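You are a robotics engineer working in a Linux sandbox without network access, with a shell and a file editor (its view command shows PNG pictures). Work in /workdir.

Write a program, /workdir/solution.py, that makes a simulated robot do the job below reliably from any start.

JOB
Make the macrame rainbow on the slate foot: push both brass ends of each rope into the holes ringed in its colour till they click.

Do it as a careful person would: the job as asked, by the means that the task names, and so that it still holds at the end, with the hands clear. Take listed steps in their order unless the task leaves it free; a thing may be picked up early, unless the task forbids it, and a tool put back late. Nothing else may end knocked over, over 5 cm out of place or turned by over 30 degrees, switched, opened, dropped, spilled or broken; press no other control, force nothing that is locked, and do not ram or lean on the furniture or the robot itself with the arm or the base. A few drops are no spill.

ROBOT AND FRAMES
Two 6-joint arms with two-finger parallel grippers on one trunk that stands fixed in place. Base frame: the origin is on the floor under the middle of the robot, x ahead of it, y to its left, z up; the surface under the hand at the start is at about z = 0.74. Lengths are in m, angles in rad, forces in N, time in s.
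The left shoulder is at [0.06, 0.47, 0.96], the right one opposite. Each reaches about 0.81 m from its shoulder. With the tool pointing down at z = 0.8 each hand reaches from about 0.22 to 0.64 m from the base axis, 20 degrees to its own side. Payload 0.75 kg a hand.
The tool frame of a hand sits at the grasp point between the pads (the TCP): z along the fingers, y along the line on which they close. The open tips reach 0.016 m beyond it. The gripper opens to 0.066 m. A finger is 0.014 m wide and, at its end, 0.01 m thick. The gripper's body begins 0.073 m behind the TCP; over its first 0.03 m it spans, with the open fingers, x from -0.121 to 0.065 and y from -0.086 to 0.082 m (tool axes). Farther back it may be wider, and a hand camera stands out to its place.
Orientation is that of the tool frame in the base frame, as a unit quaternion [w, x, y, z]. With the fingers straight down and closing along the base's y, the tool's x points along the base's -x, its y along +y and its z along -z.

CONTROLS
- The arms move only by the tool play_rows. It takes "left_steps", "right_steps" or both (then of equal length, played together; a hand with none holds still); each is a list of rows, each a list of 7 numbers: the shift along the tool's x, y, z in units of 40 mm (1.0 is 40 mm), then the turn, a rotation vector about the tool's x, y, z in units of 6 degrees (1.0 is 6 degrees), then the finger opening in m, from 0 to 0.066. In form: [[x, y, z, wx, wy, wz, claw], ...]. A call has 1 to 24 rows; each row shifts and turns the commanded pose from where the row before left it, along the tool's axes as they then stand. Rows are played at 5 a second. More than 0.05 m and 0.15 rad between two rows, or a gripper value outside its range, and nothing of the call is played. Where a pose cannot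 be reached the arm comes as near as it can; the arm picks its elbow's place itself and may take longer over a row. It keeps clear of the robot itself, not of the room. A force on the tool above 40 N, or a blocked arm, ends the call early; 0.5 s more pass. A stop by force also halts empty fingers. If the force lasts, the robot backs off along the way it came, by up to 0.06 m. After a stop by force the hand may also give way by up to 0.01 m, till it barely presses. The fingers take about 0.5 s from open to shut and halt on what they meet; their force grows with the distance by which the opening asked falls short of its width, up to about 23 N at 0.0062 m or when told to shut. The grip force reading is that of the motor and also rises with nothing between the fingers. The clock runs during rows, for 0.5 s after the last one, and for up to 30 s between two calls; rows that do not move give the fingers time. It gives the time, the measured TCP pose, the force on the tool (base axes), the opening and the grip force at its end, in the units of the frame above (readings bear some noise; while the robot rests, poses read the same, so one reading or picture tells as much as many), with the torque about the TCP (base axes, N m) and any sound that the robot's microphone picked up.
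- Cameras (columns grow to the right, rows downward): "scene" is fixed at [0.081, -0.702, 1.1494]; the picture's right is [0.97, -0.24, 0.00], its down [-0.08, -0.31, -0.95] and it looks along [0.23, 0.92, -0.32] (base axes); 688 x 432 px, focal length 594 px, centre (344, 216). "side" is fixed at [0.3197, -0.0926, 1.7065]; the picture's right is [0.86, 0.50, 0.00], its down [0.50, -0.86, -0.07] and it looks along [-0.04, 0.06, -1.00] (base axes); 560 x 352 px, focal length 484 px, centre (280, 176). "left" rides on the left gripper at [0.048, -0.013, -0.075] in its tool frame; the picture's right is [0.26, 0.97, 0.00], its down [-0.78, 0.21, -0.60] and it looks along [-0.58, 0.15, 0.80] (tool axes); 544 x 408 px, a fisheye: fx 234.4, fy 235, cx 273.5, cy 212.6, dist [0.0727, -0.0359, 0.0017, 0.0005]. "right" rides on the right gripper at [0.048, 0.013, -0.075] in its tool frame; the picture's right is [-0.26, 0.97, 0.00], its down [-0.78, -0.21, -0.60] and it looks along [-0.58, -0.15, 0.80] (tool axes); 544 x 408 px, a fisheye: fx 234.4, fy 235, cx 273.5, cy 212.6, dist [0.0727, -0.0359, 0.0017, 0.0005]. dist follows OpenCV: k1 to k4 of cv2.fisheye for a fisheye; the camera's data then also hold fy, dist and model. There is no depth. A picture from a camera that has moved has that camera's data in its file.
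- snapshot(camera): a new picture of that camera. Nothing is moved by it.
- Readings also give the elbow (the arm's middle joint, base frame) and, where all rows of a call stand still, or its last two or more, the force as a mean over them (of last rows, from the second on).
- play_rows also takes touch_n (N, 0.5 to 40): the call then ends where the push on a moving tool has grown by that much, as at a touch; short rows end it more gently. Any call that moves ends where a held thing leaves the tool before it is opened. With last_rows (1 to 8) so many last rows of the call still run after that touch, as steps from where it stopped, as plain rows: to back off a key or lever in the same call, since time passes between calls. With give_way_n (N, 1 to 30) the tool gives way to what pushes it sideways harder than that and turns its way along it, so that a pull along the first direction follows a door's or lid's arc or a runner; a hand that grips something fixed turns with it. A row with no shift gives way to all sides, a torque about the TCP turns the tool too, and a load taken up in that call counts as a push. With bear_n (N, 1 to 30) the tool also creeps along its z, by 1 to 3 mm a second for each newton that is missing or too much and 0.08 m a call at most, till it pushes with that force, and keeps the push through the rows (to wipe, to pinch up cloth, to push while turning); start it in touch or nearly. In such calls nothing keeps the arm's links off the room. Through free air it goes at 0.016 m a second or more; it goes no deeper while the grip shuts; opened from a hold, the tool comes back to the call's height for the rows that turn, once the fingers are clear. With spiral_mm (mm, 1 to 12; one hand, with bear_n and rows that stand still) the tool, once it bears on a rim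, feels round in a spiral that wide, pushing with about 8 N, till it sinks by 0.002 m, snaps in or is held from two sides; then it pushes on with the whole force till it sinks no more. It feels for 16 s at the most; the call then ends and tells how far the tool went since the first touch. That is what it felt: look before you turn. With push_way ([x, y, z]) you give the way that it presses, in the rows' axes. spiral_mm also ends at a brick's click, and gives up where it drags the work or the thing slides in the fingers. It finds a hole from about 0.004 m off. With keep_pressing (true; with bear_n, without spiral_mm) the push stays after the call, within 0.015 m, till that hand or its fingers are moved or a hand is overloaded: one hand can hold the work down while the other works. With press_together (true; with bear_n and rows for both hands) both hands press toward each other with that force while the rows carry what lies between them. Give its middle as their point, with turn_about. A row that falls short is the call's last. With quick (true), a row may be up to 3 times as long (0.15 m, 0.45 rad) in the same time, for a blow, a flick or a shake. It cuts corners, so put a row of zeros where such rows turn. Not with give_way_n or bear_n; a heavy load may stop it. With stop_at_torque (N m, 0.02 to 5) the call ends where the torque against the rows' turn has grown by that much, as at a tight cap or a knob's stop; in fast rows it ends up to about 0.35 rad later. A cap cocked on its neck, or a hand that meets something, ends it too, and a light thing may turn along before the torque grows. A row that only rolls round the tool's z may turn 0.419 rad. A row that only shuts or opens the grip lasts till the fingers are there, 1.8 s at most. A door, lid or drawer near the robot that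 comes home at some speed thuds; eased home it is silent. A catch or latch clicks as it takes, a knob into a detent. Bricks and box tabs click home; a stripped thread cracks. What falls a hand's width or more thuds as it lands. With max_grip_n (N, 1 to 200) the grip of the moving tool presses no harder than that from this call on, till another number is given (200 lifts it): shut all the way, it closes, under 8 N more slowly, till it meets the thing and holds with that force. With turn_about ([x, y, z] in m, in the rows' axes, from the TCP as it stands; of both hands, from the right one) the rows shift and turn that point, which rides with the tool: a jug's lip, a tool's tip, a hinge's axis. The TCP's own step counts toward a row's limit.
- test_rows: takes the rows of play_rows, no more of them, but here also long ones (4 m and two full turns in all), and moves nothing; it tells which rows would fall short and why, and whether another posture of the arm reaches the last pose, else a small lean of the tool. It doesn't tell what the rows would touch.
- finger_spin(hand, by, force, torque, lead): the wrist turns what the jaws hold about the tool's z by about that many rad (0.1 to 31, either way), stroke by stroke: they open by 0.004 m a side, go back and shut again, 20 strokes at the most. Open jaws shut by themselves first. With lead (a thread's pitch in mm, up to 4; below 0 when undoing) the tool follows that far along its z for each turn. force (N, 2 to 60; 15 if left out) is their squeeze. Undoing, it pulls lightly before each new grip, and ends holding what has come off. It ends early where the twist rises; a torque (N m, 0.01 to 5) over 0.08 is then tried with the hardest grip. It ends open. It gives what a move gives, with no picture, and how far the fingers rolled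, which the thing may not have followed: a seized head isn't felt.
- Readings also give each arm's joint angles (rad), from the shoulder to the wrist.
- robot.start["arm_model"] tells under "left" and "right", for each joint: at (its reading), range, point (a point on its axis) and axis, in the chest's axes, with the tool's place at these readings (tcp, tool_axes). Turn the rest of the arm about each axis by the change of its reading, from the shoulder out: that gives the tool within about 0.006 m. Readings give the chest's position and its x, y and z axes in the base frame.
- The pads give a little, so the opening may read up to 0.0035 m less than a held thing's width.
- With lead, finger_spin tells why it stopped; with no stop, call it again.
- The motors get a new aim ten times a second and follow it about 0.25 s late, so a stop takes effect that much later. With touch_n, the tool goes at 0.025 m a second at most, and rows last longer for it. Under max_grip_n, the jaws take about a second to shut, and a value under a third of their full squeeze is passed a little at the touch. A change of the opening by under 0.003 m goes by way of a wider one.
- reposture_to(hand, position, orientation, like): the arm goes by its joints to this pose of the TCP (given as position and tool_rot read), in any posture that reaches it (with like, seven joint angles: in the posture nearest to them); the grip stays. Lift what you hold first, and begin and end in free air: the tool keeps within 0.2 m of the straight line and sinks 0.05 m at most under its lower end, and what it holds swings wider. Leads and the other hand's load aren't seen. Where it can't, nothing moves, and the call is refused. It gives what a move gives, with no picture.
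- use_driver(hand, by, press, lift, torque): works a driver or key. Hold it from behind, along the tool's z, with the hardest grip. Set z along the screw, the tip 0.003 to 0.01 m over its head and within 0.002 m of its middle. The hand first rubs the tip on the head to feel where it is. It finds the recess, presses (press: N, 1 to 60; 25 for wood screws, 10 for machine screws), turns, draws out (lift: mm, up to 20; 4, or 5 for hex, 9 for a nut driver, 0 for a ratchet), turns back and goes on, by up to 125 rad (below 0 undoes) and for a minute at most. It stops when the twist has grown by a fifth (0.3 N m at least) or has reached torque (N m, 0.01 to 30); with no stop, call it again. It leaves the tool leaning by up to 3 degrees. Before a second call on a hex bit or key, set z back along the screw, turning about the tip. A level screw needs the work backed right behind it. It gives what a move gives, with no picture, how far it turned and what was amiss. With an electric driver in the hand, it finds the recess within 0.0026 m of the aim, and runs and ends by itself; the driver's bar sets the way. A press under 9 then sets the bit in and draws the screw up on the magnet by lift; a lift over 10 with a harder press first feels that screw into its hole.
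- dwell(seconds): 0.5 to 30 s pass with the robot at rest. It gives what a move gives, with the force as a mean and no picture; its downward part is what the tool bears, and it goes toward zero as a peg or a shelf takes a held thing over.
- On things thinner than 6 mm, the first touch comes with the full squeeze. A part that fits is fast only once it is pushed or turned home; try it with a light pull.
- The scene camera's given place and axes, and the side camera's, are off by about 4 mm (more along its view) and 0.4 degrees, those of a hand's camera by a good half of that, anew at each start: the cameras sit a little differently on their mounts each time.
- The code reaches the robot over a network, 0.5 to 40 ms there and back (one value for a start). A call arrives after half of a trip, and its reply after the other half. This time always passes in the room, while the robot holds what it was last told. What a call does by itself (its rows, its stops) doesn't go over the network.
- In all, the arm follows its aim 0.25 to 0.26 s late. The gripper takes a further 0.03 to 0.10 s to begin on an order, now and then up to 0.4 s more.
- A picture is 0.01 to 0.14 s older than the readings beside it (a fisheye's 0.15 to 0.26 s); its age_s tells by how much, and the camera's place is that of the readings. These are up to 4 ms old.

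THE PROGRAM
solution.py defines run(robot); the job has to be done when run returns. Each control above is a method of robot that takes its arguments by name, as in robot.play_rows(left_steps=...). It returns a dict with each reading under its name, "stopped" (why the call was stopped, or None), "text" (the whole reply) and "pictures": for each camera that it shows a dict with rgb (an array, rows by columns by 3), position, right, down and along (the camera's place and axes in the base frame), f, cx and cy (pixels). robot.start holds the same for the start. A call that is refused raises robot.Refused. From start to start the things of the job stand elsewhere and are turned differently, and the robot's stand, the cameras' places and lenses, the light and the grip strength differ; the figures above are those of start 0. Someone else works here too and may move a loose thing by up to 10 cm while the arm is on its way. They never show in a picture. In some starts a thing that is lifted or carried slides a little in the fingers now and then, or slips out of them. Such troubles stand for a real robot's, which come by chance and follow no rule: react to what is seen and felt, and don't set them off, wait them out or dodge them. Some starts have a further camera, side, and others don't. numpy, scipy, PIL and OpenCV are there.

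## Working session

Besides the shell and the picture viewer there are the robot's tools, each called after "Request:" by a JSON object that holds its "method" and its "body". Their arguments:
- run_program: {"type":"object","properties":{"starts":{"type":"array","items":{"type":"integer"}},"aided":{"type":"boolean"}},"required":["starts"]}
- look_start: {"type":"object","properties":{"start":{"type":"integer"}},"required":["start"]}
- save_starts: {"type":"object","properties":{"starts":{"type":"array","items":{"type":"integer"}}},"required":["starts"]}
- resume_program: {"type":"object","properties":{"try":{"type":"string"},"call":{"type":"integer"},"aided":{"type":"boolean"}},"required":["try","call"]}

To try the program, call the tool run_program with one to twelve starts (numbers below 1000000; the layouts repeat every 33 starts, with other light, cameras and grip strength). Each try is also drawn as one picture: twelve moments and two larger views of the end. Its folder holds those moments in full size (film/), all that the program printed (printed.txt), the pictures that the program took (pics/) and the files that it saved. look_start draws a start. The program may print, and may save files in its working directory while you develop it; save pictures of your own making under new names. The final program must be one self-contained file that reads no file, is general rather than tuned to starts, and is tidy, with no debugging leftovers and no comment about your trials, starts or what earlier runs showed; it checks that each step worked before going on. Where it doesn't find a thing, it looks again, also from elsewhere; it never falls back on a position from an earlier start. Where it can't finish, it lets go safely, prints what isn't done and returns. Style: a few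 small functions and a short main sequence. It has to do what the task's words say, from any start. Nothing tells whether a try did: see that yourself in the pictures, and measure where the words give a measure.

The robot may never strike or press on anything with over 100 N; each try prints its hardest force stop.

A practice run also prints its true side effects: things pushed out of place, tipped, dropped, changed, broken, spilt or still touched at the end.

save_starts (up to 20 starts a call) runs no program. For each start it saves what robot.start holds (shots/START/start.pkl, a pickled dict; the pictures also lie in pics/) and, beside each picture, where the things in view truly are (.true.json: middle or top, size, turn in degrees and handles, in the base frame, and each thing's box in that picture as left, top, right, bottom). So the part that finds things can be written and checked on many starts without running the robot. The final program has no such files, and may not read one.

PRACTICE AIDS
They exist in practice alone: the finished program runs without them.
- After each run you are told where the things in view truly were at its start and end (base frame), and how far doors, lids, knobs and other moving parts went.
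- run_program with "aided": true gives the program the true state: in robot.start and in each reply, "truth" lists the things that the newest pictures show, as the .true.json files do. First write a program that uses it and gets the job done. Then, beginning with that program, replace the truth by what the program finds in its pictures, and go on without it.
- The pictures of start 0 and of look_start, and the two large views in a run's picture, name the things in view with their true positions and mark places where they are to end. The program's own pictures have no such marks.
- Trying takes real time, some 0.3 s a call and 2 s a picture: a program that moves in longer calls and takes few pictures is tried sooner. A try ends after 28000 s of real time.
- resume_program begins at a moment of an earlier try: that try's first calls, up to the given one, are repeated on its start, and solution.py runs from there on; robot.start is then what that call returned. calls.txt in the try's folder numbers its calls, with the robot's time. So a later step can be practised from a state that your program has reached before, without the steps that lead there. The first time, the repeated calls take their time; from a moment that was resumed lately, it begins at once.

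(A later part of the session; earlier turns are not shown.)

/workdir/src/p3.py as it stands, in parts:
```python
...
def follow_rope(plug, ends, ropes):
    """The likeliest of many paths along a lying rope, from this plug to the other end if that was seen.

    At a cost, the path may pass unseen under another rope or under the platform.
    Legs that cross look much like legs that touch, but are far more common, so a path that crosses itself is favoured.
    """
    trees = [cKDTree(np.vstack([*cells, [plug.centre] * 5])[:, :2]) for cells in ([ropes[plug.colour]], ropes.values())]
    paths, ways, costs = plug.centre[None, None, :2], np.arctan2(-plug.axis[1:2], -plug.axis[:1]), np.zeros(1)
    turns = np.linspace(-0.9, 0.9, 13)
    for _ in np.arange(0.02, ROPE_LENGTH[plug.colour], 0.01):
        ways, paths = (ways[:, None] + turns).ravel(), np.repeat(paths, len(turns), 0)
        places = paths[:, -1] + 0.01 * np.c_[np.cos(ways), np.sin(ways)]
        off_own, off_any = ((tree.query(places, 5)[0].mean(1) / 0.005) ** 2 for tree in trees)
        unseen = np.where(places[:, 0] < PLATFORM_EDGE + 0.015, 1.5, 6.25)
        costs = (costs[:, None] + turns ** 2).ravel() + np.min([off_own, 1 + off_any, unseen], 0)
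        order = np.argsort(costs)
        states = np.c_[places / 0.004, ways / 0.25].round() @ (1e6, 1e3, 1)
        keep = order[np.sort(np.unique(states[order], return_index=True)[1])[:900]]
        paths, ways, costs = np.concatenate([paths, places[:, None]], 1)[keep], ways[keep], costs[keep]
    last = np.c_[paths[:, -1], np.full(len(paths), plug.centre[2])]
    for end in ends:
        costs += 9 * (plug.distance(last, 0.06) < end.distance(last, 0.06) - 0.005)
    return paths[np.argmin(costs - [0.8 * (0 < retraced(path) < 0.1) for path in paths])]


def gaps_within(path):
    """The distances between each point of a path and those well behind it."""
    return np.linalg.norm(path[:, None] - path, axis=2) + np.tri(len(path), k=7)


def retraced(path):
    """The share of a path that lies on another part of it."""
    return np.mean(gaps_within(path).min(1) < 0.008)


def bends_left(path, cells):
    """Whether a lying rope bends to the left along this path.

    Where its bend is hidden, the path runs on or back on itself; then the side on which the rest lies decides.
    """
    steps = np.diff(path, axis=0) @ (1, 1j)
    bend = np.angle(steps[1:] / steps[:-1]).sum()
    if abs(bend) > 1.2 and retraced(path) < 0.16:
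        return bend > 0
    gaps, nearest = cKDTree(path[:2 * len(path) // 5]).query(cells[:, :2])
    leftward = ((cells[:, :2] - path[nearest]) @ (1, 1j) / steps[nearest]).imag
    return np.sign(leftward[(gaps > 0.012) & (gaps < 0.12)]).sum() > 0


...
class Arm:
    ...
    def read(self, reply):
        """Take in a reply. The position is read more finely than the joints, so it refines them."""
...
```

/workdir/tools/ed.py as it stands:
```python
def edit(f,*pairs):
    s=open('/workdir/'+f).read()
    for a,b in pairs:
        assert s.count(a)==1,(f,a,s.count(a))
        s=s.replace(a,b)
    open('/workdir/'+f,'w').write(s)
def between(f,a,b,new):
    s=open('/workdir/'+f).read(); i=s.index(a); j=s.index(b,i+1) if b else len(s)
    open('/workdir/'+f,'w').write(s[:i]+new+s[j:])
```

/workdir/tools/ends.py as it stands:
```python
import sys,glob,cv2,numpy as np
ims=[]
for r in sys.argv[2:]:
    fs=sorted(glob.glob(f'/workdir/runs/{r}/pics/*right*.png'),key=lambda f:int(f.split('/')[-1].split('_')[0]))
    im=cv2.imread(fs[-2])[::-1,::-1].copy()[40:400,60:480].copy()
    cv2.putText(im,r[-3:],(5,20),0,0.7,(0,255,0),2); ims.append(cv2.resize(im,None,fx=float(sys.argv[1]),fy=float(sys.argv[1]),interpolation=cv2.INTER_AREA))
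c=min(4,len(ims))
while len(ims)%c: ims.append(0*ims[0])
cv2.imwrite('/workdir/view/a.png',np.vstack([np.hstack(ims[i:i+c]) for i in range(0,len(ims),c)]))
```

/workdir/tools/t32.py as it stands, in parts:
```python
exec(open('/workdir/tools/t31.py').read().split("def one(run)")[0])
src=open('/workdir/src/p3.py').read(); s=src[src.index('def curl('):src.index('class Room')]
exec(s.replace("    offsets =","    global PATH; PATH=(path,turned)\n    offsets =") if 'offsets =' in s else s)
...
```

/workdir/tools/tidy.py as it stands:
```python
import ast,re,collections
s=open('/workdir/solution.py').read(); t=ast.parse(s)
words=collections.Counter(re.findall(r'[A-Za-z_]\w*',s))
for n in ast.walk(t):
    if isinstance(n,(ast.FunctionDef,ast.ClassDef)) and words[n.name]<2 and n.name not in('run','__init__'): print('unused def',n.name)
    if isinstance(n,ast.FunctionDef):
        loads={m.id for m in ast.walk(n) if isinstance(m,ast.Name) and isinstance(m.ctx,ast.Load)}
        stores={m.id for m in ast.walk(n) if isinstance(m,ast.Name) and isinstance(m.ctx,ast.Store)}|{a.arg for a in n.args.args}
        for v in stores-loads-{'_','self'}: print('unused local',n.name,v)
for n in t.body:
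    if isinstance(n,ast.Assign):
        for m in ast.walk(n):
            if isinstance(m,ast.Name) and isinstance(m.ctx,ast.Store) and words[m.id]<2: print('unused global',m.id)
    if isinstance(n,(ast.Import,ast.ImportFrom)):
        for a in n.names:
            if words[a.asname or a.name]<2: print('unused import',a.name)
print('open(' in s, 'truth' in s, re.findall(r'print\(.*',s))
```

```bash
cd /workdir && python - <<'E'
exec(open('tools/ed.py').read())
edit('src/p3.py',
("costs - [0.8 * (0 < retraced(path) < 0.1) for path in paths])]","costs - [0.8 * crosses_itself(path) for path in paths])]"),
('''def bends_left(path, cells):''','''def crosses_itself(path):
    """Whether a path meets itself at one spot and goes on from there."""
    return 0 < retraced(path) < 0.1 and gaps_within(path)[:, -1].min() > 0.008


def bends_left(path, cells):'''))
E
cat src/p?.py > solution.py && diff solution.py final_077.py; awk 'length>120' solution.py; python tools/tidy.py; python -c "import solution"; cp solution.py final_081.py
```

```text
673c673
<     return paths[np.argmin(costs - [0.8 * crosses_itself(path) for path in paths])]
---
>     return paths[np.argmin(costs - [0.8 * (0 < retraced(path) < 0.1) for path in paths])]
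684,688d683
< 
< 
< def crosses_itself(path):
<     """Whether a path meets itself at one spot and goes on from there."""
<     return 0 < retraced(path) < 0.1 and gaps_within(path)[:, -1].min() > 0.008
False False ['print(f"{job[0]} rope: {trouble}")', 'print(f"Not done: {2 - len(sides)} end(s) of the {colour} rope are not plugged in.")', 'print(f"Not done: an end of the {colour} rope stands in its hole but has not clicked.")']
```

Request:
{"method": "run_program", "body": {"starts": [927,960,886,887,888,889,890,891,892,893,895,896]}}

```text
start 927: the program ran to its end; ended at 1072 s after 904 calls; force stops 0; side effects: none; picture: runs/081_start927/film.png
truly, at the start (base frame, m): blue rope middle [0.361, -0.104, 0.747]; blue rope brass end middle [0.373, -0.042, 0.748], turned -31.0 degrees; blue rope brass end middle [0.408, -0.061, 0.748], turned 152.0 degrees; yellow rope middle [0.273, -0.009, 0.747]; yellow rope brass end middle [0.283, 0.078, 0.748], turned -106.0 degrees; yellow rope brass end middle [0.321, 0.06, 0.748], turned -135.0 degrees; red rope middle [0.249, -0.322, 0.753]; red rope brass end middle [0.338, -0.266, 0.749], turned -9.0 degrees; red rope brass end middle [0.335, -0.325, 0.749], turned 26.0 degrees; rainbow picture card middle [0.431, 0.202, 0.803], turned -104.0 degrees; slate rainbow foot middle [0.504, -0.08, 0.756], turned -95.0 degrees; maroon cord middle [0.616, 0.048, 0.741]; white cord middle [0.616, -0.238, 0.741]; red tea towel middle [0.492, -0.704, 0.756]
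truly, at the end (base frame, m): blue rope middle [0.503, -0.081, 0.838]; blue rope brass end middle [0.499, -0.117, 0.778], turned -9.0 degrees; blue rope brass end middle [0.506, -0.045, 0.778], turned -3.0 degrees; yellow rope middle [0.505, -0.081, 0.857]; yellow rope brass end middle [0.496, -0.144, 0.778], turned -3.0 degrees; yellow rope brass end middle [0.509, -0.018, 0.778], turned -7.0 degrees; red rope middle [0.49, -0.074, 0.874]; red rope brass end middle [0.494, -0.172, 0.778], turned -8.0 degrees; red rope brass end middle [0.511, 0.01, 0.778], turned 9.0 degrees; white cord middle [0.616, -0.238, 0.741]; rainbow picture card middle [0.432, 0.207, 0.803], turned -103.0 degrees; red tea towel middle [0.492, -0.704, 0.756]
red rope: the arm fell short: stopped in row 1 (right hand): the held thing left the tool; the commanded pose is now the measured one
yellow rope: the grip is too shallow
yellow rope: the arm fell short: stopped (right hand): the held thing left the tool; the commanded pose is now the measured one
blue rope: the pin sticks in its hole
blue rope: the arm fell short: stopped in row 7 (right hand): the held thing left the tool; the commanded pose is now the measured one

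start 960: the program ran to its end; ended at 632 s after 536 calls; force stops 0; side effects: none; picture: runs/081_start960/film.png
truly, at the start (base frame, m): blue rope middle [0.361, -0.104, 0.747]; blue rope brass end middle [0.373, -0.042, 0.748], turned -31.0 degrees; blue rope brass end middle [0.408, -0.061, 0.748], turned 152.0 degrees; yellow rope middle [0.273, -0.009, 0.747]; yellow rope brass end middle [0.284, 0.078, 0.748], turned -107.0 degrees; yellow rope brass end middle [0.321, 0.06, 0.748], turned -135.0 degrees; red rope middle [0.249, -0.322, 0.753]; red rope brass end middle [0.338, -0.266, 0.749], turned -9.0 degrees; red rope brass end middle [0.335, -0.325, 0.749], turned 26.0 degrees; rainbow picture card middle [0.431, 0.202, 0.803], turned -104.0 degrees; slate rainbow foot middle [0.504, -0.08, 0.756], turned -95.0 degrees; white cord middle [0.616, -0.238, 0.741]; maroon cord middle [0.616, 0.048, 0.741]
truly, at the end (base frame, m): blue rope middle [0.504, -0.081, 0.838]; blue rope brass end middle [0.499, -0.117, 0.778], turned -5.0 degrees; blue rope brass end middle [0.506, -0.045, 0.778], turned -10.0 degrees; yellow rope middle [0.506, -0.081, 0.857]; yellow rope brass end middle [0.496, -0.144, 0.778], turned 24.0 degrees; yellow rope brass end middle [0.509, -0.018, 0.778], turned 20.0 degrees; red rope middle [0.529, -0.083, 0.871]; red rope brass end middle [0.512, 0.01, 0.779], turned -179.0 degrees; red rope brass end middle [0.493, -0.172, 0.778], turned -120.0 degrees; white cord middle [0.616, -0.238, 0.741]; slate rainbow foot middle [0.503, -0.081, 0.756], turned -96.0 degrees; rainbow picture card middle [0.431, 0.202, 0.803], turned -104.0 degrees
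yellow rope: the arm fell short: stopped in row 1 (right hand): the held thing left the tool; the commanded pose is now the measured one

start 886: the program ran to its end; ended at 826 s after 675 calls; force stops 0; side effects: none; picture: runs/081_start886/film.png
truly, at the start (base frame, m): blue rope middle [0.336, 0.083, 0.762]; blue rope brass end middle [0.324, 0.019, 0.748], turned -174.0 degrees; blue rope brass end middle [0.381, 0.035, 0.749], turned -78.0 degrees; yellow rope middle [0.315, -0.011, 0.747]; yellow rope brass end middle [0.298, 0.075, 0.748], turned -6.0 degrees; yellow rope brass end middle [0.349, 0.069, 0.748], turned -132.0 degrees; red rope middle [0.285, 0.044, 0.755]; red rope brass end middle [0.257, -0.06, 0.748], turned -16.0 degrees; red rope brass end middle [0.2, -0.029, 0.749], turned -55.0 degrees; rainbow picture card middle [0.517, 0.147, 0.803], turned -84.0 degrees; maroon cord middle [0.616, 0.048, 0.741]; slate rainbow foot middle [0.501, -0.116, 0.756], turned -105.0 degrees
truly, at the end (base frame, m): blue rope middle [0.497, -0.113, 0.837]; blue rope brass end middle [0.509, -0.083, 0.778], turned 169.0 degrees; blue rope brass end middle [0.489, -0.151, 0.778], turned 175.0 degrees; yellow rope middle [0.501, -0.117, 0.857]; yellow rope brass end middle [0.481, -0.178, 0.779], turned -12.0 degrees; yellow rope brass end middle [0.517, -0.056, 0.778], turned -17.0 degrees; red rope middle [0.495, -0.117, 0.875]; red rope brass end middle [0.473, -0.205, 0.779], turned -17.0 degrees; red rope brass end middle [0.525, -0.029, 0.778], turned -36.0 degrees; slate rainbow foot middle [0.499, -0.117, 0.756], turned -107.0 degrees
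blue rope: the plug has slid too far between the fingers

start 887: the program ran to its end; ended at 707 s after 593 calls; force stops 0; side effects: none; picture: runs/081_start887/film.png
truly, at the start (base frame, m): blue rope middle [0.369, -0.199, 0.747]; blue rope brass end middle [0.336, -0.145, 0.748], turned 11.0 degrees; blue rope brass end middle [0.375, -0.136, 0.748], turned -166.0 degrees; yellow rope middle [0.346, -0.008, 0.747]; yellow rope brass end middle [0.341, 0.076, 0.748], turned -19.0 degrees; yellow rope brass end middle [0.38, 0.07, 0.748], turned 173.0 degrees; red rope middle [0.267, -0.098, 0.747]; red rope brass end middle [0.229, 0.001, 0.748], turned 12.0 degrees; red rope brass end middle [0.268, 0.008, 0.748], turned -170.0 degrees; rainbow picture card middle [0.492, 0.151, 0.803], turned -109.0 degrees; slate rainbow foot middle [0.482, -0.137, 0.756], turned -93.0 degrees; white cord middle [0.616, -0.238, 0.741]; maroon cord middle [0.616, 0.048, 0.741]; red tea towel middle [0.491, -0.704, 0.756]
truly, at the end (base frame, m): blue rope middle [0.477, -0.139, 0.838]; blue rope brass end middle [0.473, -0.174, 0.778], turned -8.0 degrees; blue rope brass end middle [0.48, -0.104, 0.778], turned -9.0 degrees; yellow rope middle [0.477, -0.14, 0.858]; yellow rope brass end middle [0.47, -0.202, 0.778], turned -3.0 degrees; yellow rope brass end middle [0.483, -0.076, 0.778], turned -2.0 degrees; red rope middle [0.484, -0.14, 0.877]; red rope brass end middle [0.467, -0.23, 0.778], turned 7.0 degrees; red rope brass end middle [0.485, -0.048, 0.778], turned -6.0 degrees; slate rainbow foot middle [0.476, -0.139, 0.756], turned -96.0 degrees; white cord middle [0.616, -0.238, 0.741]; red tea towel middle [0.491, -0.704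, 0.756]
yellow rope: the arm fell short: stopped in row 8 (right hand): the held thing left the tool; the commanded pose is now the measured one
blue rope: the plug slipped out of the fingers

start 888: the program ran to its end; ended at 647 s after 542 calls; force stops 0; side effects: none; picture: runs/081_start888/film.png
truly, at the start (base frame, m): blue rope middle [0.347, -0.029, 0.747]; blue rope brass end middle [0.318, 0.028, 0.748], turned 8.0 degrees; blue rope brass end middle [0.357, 0.034, 0.748], turned -170.0 degrees; yellow rope middle [0.289, -0.111, 0.747]; yellow rope brass end middle [0.265, -0.029, 0.748], turned -57.0 degrees; yellow rope brass end middle [0.305, -0.029, 0.748], turned -177.0 degrees; red rope middle [0.211, -0.079, 0.747]; red rope brass end middle [0.193, 0.024, 0.748], turned 6.0 degrees; red rope brass end middle [0.232, 0.027, 0.748], turned -177.0 degrees; rainbow picture card middle [0.486, 0.152, 0.803], turned -99.0 degrees; slate rainbow foot middle [0.485, -0.105, 0.756], turned -89.0 degrees; maroon cord middle [0.616, 0.048, 0.741]; white cord middle [0.616, -0.238, 0.741]
truly, at the end (base frame, m): blue rope middle [0.484, -0.106, 0.838]; blue rope brass end middle [0.482, -0.141, 0.778], turned 1.0 degrees; blue rope brass end middle [0.482, -0.07, 0.778], turned 0.0 degrees; yellow rope middle [0.483, -0.103, 0.858]; yellow rope brass end middle [0.482, -0.169, 0.778], turned 3.0 degrees; yellow rope brass end middle [0.482, -0.042, 0.778], turned 2.0 degrees; red rope middle [0.496, -0.109, 0.876]; red rope brass end middle [0.482, -0.197, 0.778], turned 36.0 degrees; red rope brass end middle [0.482, -0.014, 0.779], turned 2.0 degrees; slate rainbow foot middle [0.482, -0.106, 0.756], turned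 -90.0 degrees; rainbow picture card middle [0.486, 0.152, 0.803], turned -99.0 degrees; white cord middle [0.616, -0.238, 0.741]
red rope: something is in the fingers' way

start 889: the program ran to its end; ended at 592 s after 506 calls; force stops 0; side effects: none; picture: runs/081_start889/film.png
truly, at the start (base frame, m): blue rope middle [0.325, -0.156, 0.747]; blue rope brass end middle [0.309, -0.094, 0.748], turned -178.0 degrees; blue rope brass end middle [0.356, -0.099, 0.748], turned 171.0 degrees; yellow rope middle [0.308, -0.095, 0.751]; yellow rope brass end middle [0.284, -0.013, 0.748], turned 4.0 degrees; yellow rope brass end middle [0.333, -0.011, 0.748], turned -23.0 degrees; red rope middle [0.239, -0.206, 0.747]; red rope brass end middle [0.189, -0.113, 0.748], turned 19.0 degrees; red rope brass end middle [0.227, -0.101, 0.748], turned -163.0 degrees; rainbow picture card middle [0.402, 0.151, 0.803], turned -80.0 degrees; white cord middle [0.616, -0.288, 0.741]; slate rainbow foot middle [0.467, -0.106, 0.756], turned -95.0 degrees
truly, at the end (base frame, m): blue rope middle [0.465, -0.108, 0.838]; blue rope brass end middle [0.458, -0.144, 0.778], turned -8.0 degrees; blue rope brass end middle [0.467, -0.072, 0.778], turned -32.0 degrees; yellow rope middle [0.459, -0.11, 0.858]; yellow rope brass end middle [0.455, -0.171, 0.779], turned -8.0 degrees; yellow rope brass end middle [0.47, -0.045, 0.778], turned -4.0 degrees; red rope middle [0.475, -0.109, 0.876]; red rope brass end middle [0.452, -0.199, 0.778], turned 27.0 degrees; red rope brass end middle [0.474, -0.017, 0.778], turned 1.0 degrees; white cord middle [0.616, -0.288, 0.741]; slate rainbow foot middle [0.463, -0.108, 0.756], turned -97.0 degrees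; rainbow picture card middle [0.402, 0.151, 0.803], turned -80.0 degrees

start 890: the program ran to its end; ended at 575 s after 486 calls; force stops 0; side effects: none; picture: runs/081_start890/film.png
truly, at the start (base frame, m): blue rope middle [0.456, -0.195, 0.772]; blue rope brass end middle [0.403, -0.167, 0.752], turned -130.0 degrees; blue rope brass end middle [0.399, -0.213, 0.749], turned -103.0 degrees; yellow rope middle [0.35, -0.037, 0.747]; yellow rope brass end middle [0.304, 0.034, 0.748], turned 15.0 degrees; yellow rope brass end middle [0.342, 0.049, 0.748], turned -158.0 degrees; red rope middle [0.225, -0.094, 0.747]; red rope brass end middle [0.191, 0.006, 0.748], turned 10.0 degrees; red rope brass end middle [0.231, 0.012, 0.748], turned -173.0 degrees; rainbow picture card middle [0.449, 0.206, 0.803], turned -86.0 degrees; slate rainbow foot middle [0.484, -0.066, 0.756], turned -99.0 degrees
truly, at the end (base frame, m): blue rope middle [0.48, -0.067, 0.838]; blue rope brass end middle [0.488, -0.032, 0.778], turned -163.0 degrees; blue rope brass end middle [0.475, -0.102, 0.778], turned 177.0 degrees; yellow rope middle [0.483, -0.067, 0.856]; yellow rope brass end middle [0.47, -0.13, 0.778], turned -5.0 degrees; yellow rope brass end middle [0.493, -0.005, 0.778], turned -6.0 degrees; red rope middle [0.492, -0.068, 0.876]; red rope brass end middle [0.465, -0.157, 0.779], turned 24.0 degrees; red rope brass end middle [0.498, 0.023, 0.778], turned 2.0 degrees; slate rainbow foot middle [0.481, -0.067, 0.756], turned -100.0 degrees; rainbow picture card middle [0.449, 0.206, 0.803], turned -86.0 degrees

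start 891: the program ran to its end; ended at 1406 s after 1063 calls; force stops 0; side effects: none; picture: runs/081_start891/film.png
truly, at the start (base frame, m): blue rope middle [0.357, -0.038, 0.747]; blue rope brass end middle [0.352, 0.025, 0.748], turned -15.0 degrees; blue rope brass end middle [0.391, 0.016, 0.748], turned 168.0 degrees; yellow rope middle [0.242, -0.026, 0.757]; yellow rope brass end middle [0.26, 0.057, 0.748], turned -114.0 degrees; yellow rope brass end middle [0.305, 0.031, 0.748], turned 157.0 degrees; red rope middle [0.247, -0.117, 0.753]; red rope brass end middle [0.198, -0.015, 0.748], turned -154.0 degrees; red rope brass end middle [0.264, -0.019, 0.748], turned 178.0 degrees; rainbow picture card middle [0.504, 0.179, 0.803], turned -79.0 degrees; slate rainbow foot middle [0.508, -0.08, 0.756], turned -107.0 degrees; white cord middle [0.616, -0.238, 0.741]; maroon cord middle [0.616, 0.048, 0.741]
truly, at the end (base frame, m): blue rope middle [0.482, -0.074, 0.838]; blue rope brass end middle [0.463, -0.102, 0.778], turned -35.0 degrees; blue rope brass end middle [0.503, -0.044, 0.778], turned -15.0 degrees; yellow rope middle [0.49, -0.076, 0.856]; yellow rope brass end middle [0.519, -0.021, 0.778], turned 113.0 degrees; yellow rope brass end middle [0.447, -0.126, 0.778], turned 99.0 degrees; red rope middle [0.478, -0.065, 0.874]; red rope brass end middle [0.431, -0.149, 0.779], turned -11.0 degrees; red rope brass end middle [0.535, 0.002, 0.778], turned -7.0 degrees; slate rainbow foot middle [0.483, -0.073, 0.756], turned -125.0 degrees; white cord middle [0.616, -0.238, 0.741]
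yellow rope: the arm fell short: stopped in row 6 (right hand): the held thing left the tool; the commanded pose is now the measured one
yellow rope: the plug is hidden, or not where it was seen
yellow rope: no loose end can be gripped
yellow rope: no loose end can be gripped
yellow rope: the plug is hidden, or not where it was seen
yellow rope: out of reach
yellow rope: the fingers closed on nothing, or on the wrong thing
yellow rope: the plug is hidden, or not where it was seen
yellow rope: out of reach
yellow rope: something is in the fingers' way
yellow rope: no loose end can be gripped

start 892: the program ran to its end; ended at 687 s after 574 calls; force stops 0; side effects: none; picture: runs/081_start892/film.png
truly, at the start (base frame, m): blue rope middle [0.316, -0.084, 0.747]; blue rope brass end middle [0.315, -0.022, 0.748], turned -149.0 degrees; blue rope brass end middle [0.355, -0.033, 0.748], turned 162.0 degrees; yellow rope middle [0.3, -0.176, 0.75]; yellow rope brass end middle [0.274, -0.08, 0.748], turned 176.0 degrees; yellow rope brass end middle [0.384, -0.127, 0.75], turned 119.0 degrees; red rope middle [0.173, -0.249, 0.746]; red rope brass end middle [0.193, -0.146, 0.748], turned -103.0 degrees; red rope brass end middle [0.23, -0.16, 0.748], turned 158.0 degrees; rainbow picture card middle [0.468, 0.118, 0.803], turned -110.0 degrees; slate rainbow foot middle [0.448, -0.142, 0.756], turned -95.0 degrees; white cord middle [0.616, -0.288, 0.741]; maroon cord middle [0.616, -0.002, 0.741]
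truly, at the end (base frame, m): blue rope middle [0.446, -0.145, 0.838]; blue rope brass end middle [0.442, -0.179, 0.778], turned -9.0 degrees; blue rope brass end middle [0.45, -0.108, 0.778], turned -8.0 degrees; yellow rope middle [0.433, -0.138, 0.855]; yellow rope brass end middle [0.438, -0.207, 0.779], turned -83.0 degrees; yellow rope brass end middle [0.453, -0.08, 0.778], turned -34.0 degrees; red rope middle [0.456, -0.145, 0.876]; red rope brass end middle [0.435, -0.235, 0.778], turned 22.0 degrees; red rope brass end middle [0.456, -0.053, 0.778], turned -9.0 degrees; slate rainbow foot middle [0.446, -0.144, 0.756], turned -97.0 degrees; white cord middle [0.616, -0.288, 0.741]
yellow rope: something is in the fingers' way

start 893: the program ran to its end; ended at 595 s after 509 calls; force stops 0; side effects: none; picture: runs/081_start893/film.png
truly, at the start (base frame, m): blue rope middle [0.397, -0.155, 0.747]; blue rope brass end middle [0.382, -0.094, 0.748], turned -115.0 degrees; blue rope brass end middle [0.421, -0.096, 0.748], turned 177.0 degrees; yellow rope middle [0.346, -0.049, 0.747]; yellow rope brass end middle [0.338, 0.036, 0.748], turned -24.0 degrees; yellow rope brass end middle [0.377, 0.03, 0.748], turned 175.0 degrees; red rope middle [0.267, -0.077, 0.747]; red rope brass end middle [0.262, 0.028, 0.748], turned -3.0 degrees; red rope brass end middle [0.301, 0.025, 0.748], turned 174.0 degrees; rainbow picture card middle [0.425, 0.189, 0.803], turned -95.0 degrees; slate rainbow foot middle [0.512, -0.08, 0.756], turned -96.0 degrees; maroon cord middle [0.616, 0.048, 0.741]
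truly, at the end (base frame, m): blue rope middle [0.511, -0.081, 0.838]; blue rope brass end middle [0.506, -0.116, 0.778], turned -7.0 degrees; blue rope brass end middle [0.514, -0.045, 0.778], turned -13.0 degrees; yellow rope middle [0.512, -0.08, 0.858]; yellow rope brass end middle [0.503, -0.144, 0.778], turned -2.0 degrees; yellow rope brass end middle [0.517, -0.017, 0.778], turned -7.0 degrees; red rope middle [0.523, -0.083, 0.875]; red rope brass end middle [0.499, -0.172, 0.778], turned 49.0 degrees; red rope brass end middle [0.521, 0.01, 0.779], turned 14.0 degrees; slate rainbow foot middle [0.51, -0.081, 0.756], turned -97.0 degrees; rainbow picture card middle [0.425, 0.189, 0.803], turned -95.0 degrees

start 895: the program ran to its end; ended at 787 s after 644 calls; force stops 0; side effects: none; picture: runs/081_start895/film.png
truly, at the start (base frame, m): blue rope middle [0.315, -0.069, 0.768]; blue rope brass end middle [0.375, -0.047, 0.749], turned 154.0 degrees; blue rope brass end middle [0.37, -0.103, 0.749], turned 171.0 degrees; yellow rope middle [0.319, -0.085, 0.747]; yellow rope brass end middle [0.296, -0.003, 0.748], turned 1.0 degrees; yellow rope brass end middle [0.338, 0.0, 0.748], turned 86.0 degrees; red rope middle [0.215, -0.076, 0.747]; red rope brass end middle [0.2, 0.029, 0.748], turned -1.0 degrees; red rope brass end middle [0.24, 0.027, 0.748], turned 176.0 degrees; rainbow picture card middle [0.513, 0.193, 0.803], turned -81.0 degrees; slate rainbow foot middle [0.488, -0.061, 0.756], turned -88.0 degrees; maroon cord middle [0.616, 0.048, 0.741]
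truly, at the end (base frame, m): blue rope middle [0.485, -0.062, 0.838]; blue rope brass end middle [0.485, -0.098, 0.778], turned 7.0 degrees; blue rope brass end middle [0.485, -0.027, 0.778], turned 3.0 degrees; yellow rope middle [0.487, -0.062, 0.858]; yellow rope brass end middle [0.485, -0.126, 0.778], turned 0.0 degrees; yellow rope brass end middle [0.486, 0.001, 0.778], turned 1.0 degrees; red rope middle [0.497, -0.062, 0.876]; red rope brass end middle [0.485, -0.154, 0.778], turned 29.0 degrees; red rope brass end middle [0.486, 0.029, 0.778], turned -1.0 degrees; slate rainbow foot middle [0.485, -0.062, 0.756], turned -90.0 degrees

start 896: the program ran to its end; ended at 753 s after 606 calls; force stops 0; side effects: none; picture: runs/081_start896/film.png
truly, at the start (base frame, m): blue rope middle [0.395, -0.128, 0.747]; blue rope brass end middle [0.351, -0.082, 0.748], turned 23.0 degrees; blue rope brass end middle [0.388, -0.065, 0.748], turned -154.0 degrees; yellow rope middle [0.29, -0.044, 0.747]; yellow rope brass end middle [0.277, 0.042, 0.748], turned -17.0 degrees; yellow rope brass end middle [0.316, 0.034, 0.748], turned 170.0 degrees; red rope middle [0.219, -0.093, 0.747]; red rope brass end middle [0.199, 0.009, 0.748], turned 8.0 degrees; red rope brass end middle [0.238, 0.014, 0.748], turned -173.0 degrees; slate rainbow foot middle [0.488, -0.136, 0.756], turned -96.0 degrees; rainbow picture card middle [0.466, 0.167, 0.803], turned -96.0 degrees; white cord middle [0.616, -0.238, 0.741]
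truly, at the end (base frame, m): blue rope middle [0.486, -0.137, 0.838]; blue rope brass end middle [0.481, -0.172, 0.779], turned -8.0 degrees; blue rope brass end middle [0.49, -0.101, 0.778], turned 21.0 degrees; yellow rope middle [0.488, -0.133, 0.858]; yellow rope brass end middle [0.478, -0.2, 0.778], turned -4.0 degrees; yellow rope brass end middle [0.494, -0.074, 0.778], turned -7.0 degrees; red rope middle [0.499, -0.143, 0.876]; red rope brass end middle [0.474, -0.227, 0.778], turned 25.0 degrees; red rope brass end middle [0.498, -0.046, 0.778], turned -9.0 degrees; slate rainbow foot middle [0.486, -0.137, 0.756], turned -97.0 degrees; white cord middle [0.616, -0.238, 0.741]; maroon cord middle [0.616, 0.048, 0.741]
red rope: something is in the fingers' way
red rope: something is in the fingers' way
red rope: the pin sticks in its hole
```

```bash
cd /workdir && timeout 60 python tools/ends.py 0.9 081_start927 081_start960 081_start886 081_start887 081_start888 081_start889 081_start890 081_start891 081_start892 081_start893 081_start895 081_start896; cmp solution.py final_081.py && echo same; ls -la view/a.png
```

```text
same
-rw-r--r-- 1 agent agent 1919177 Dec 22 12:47 view/a.png
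```

View /workdir/view/a.png

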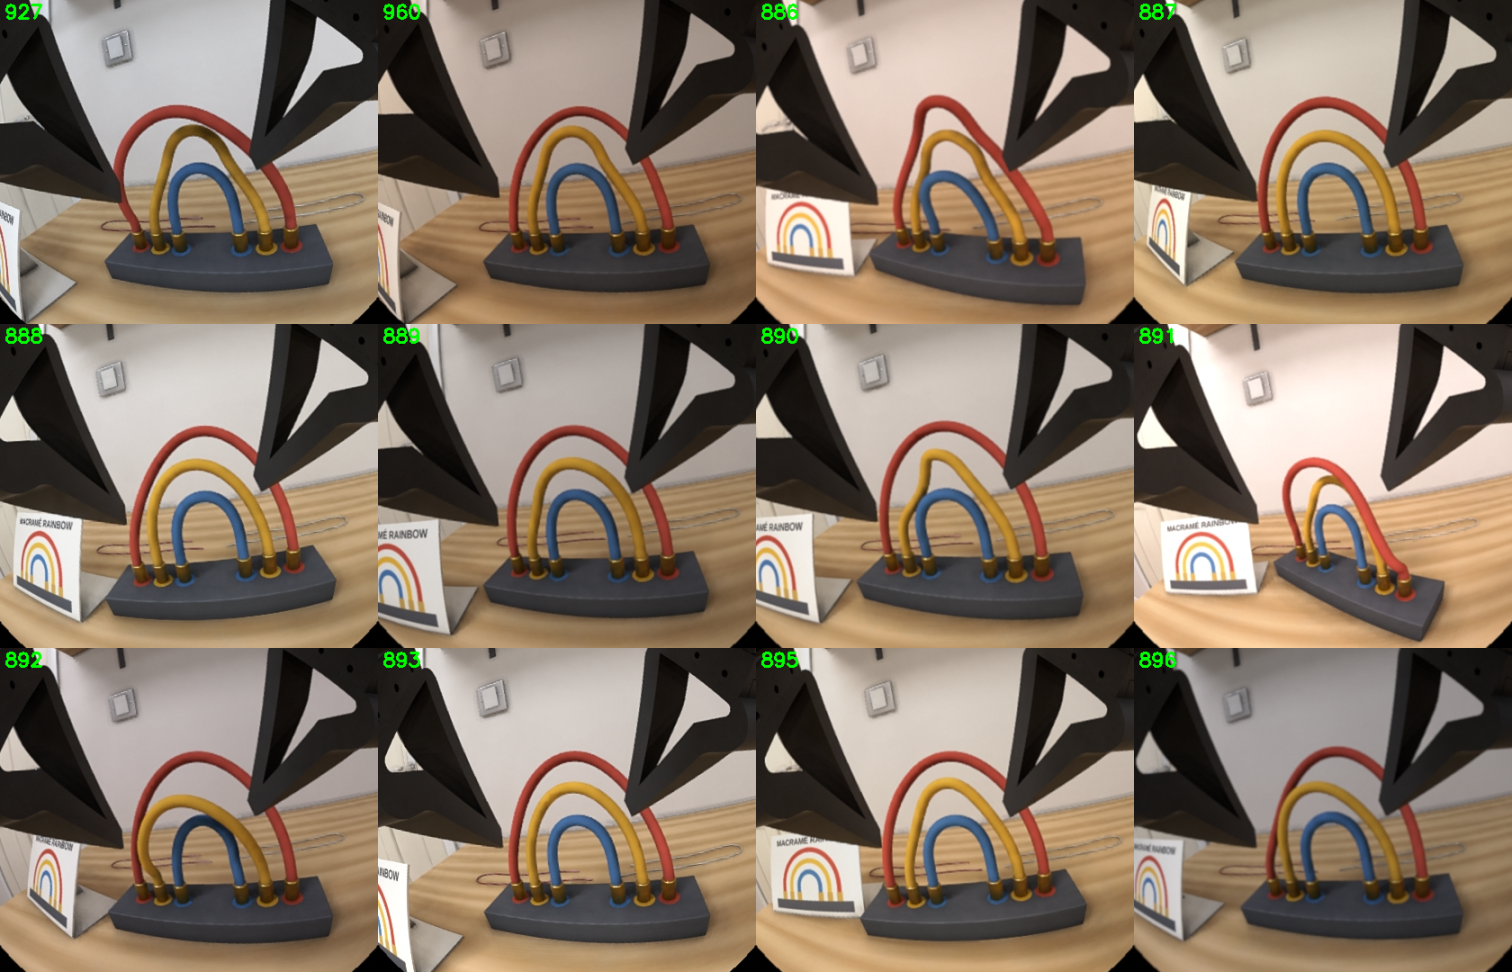

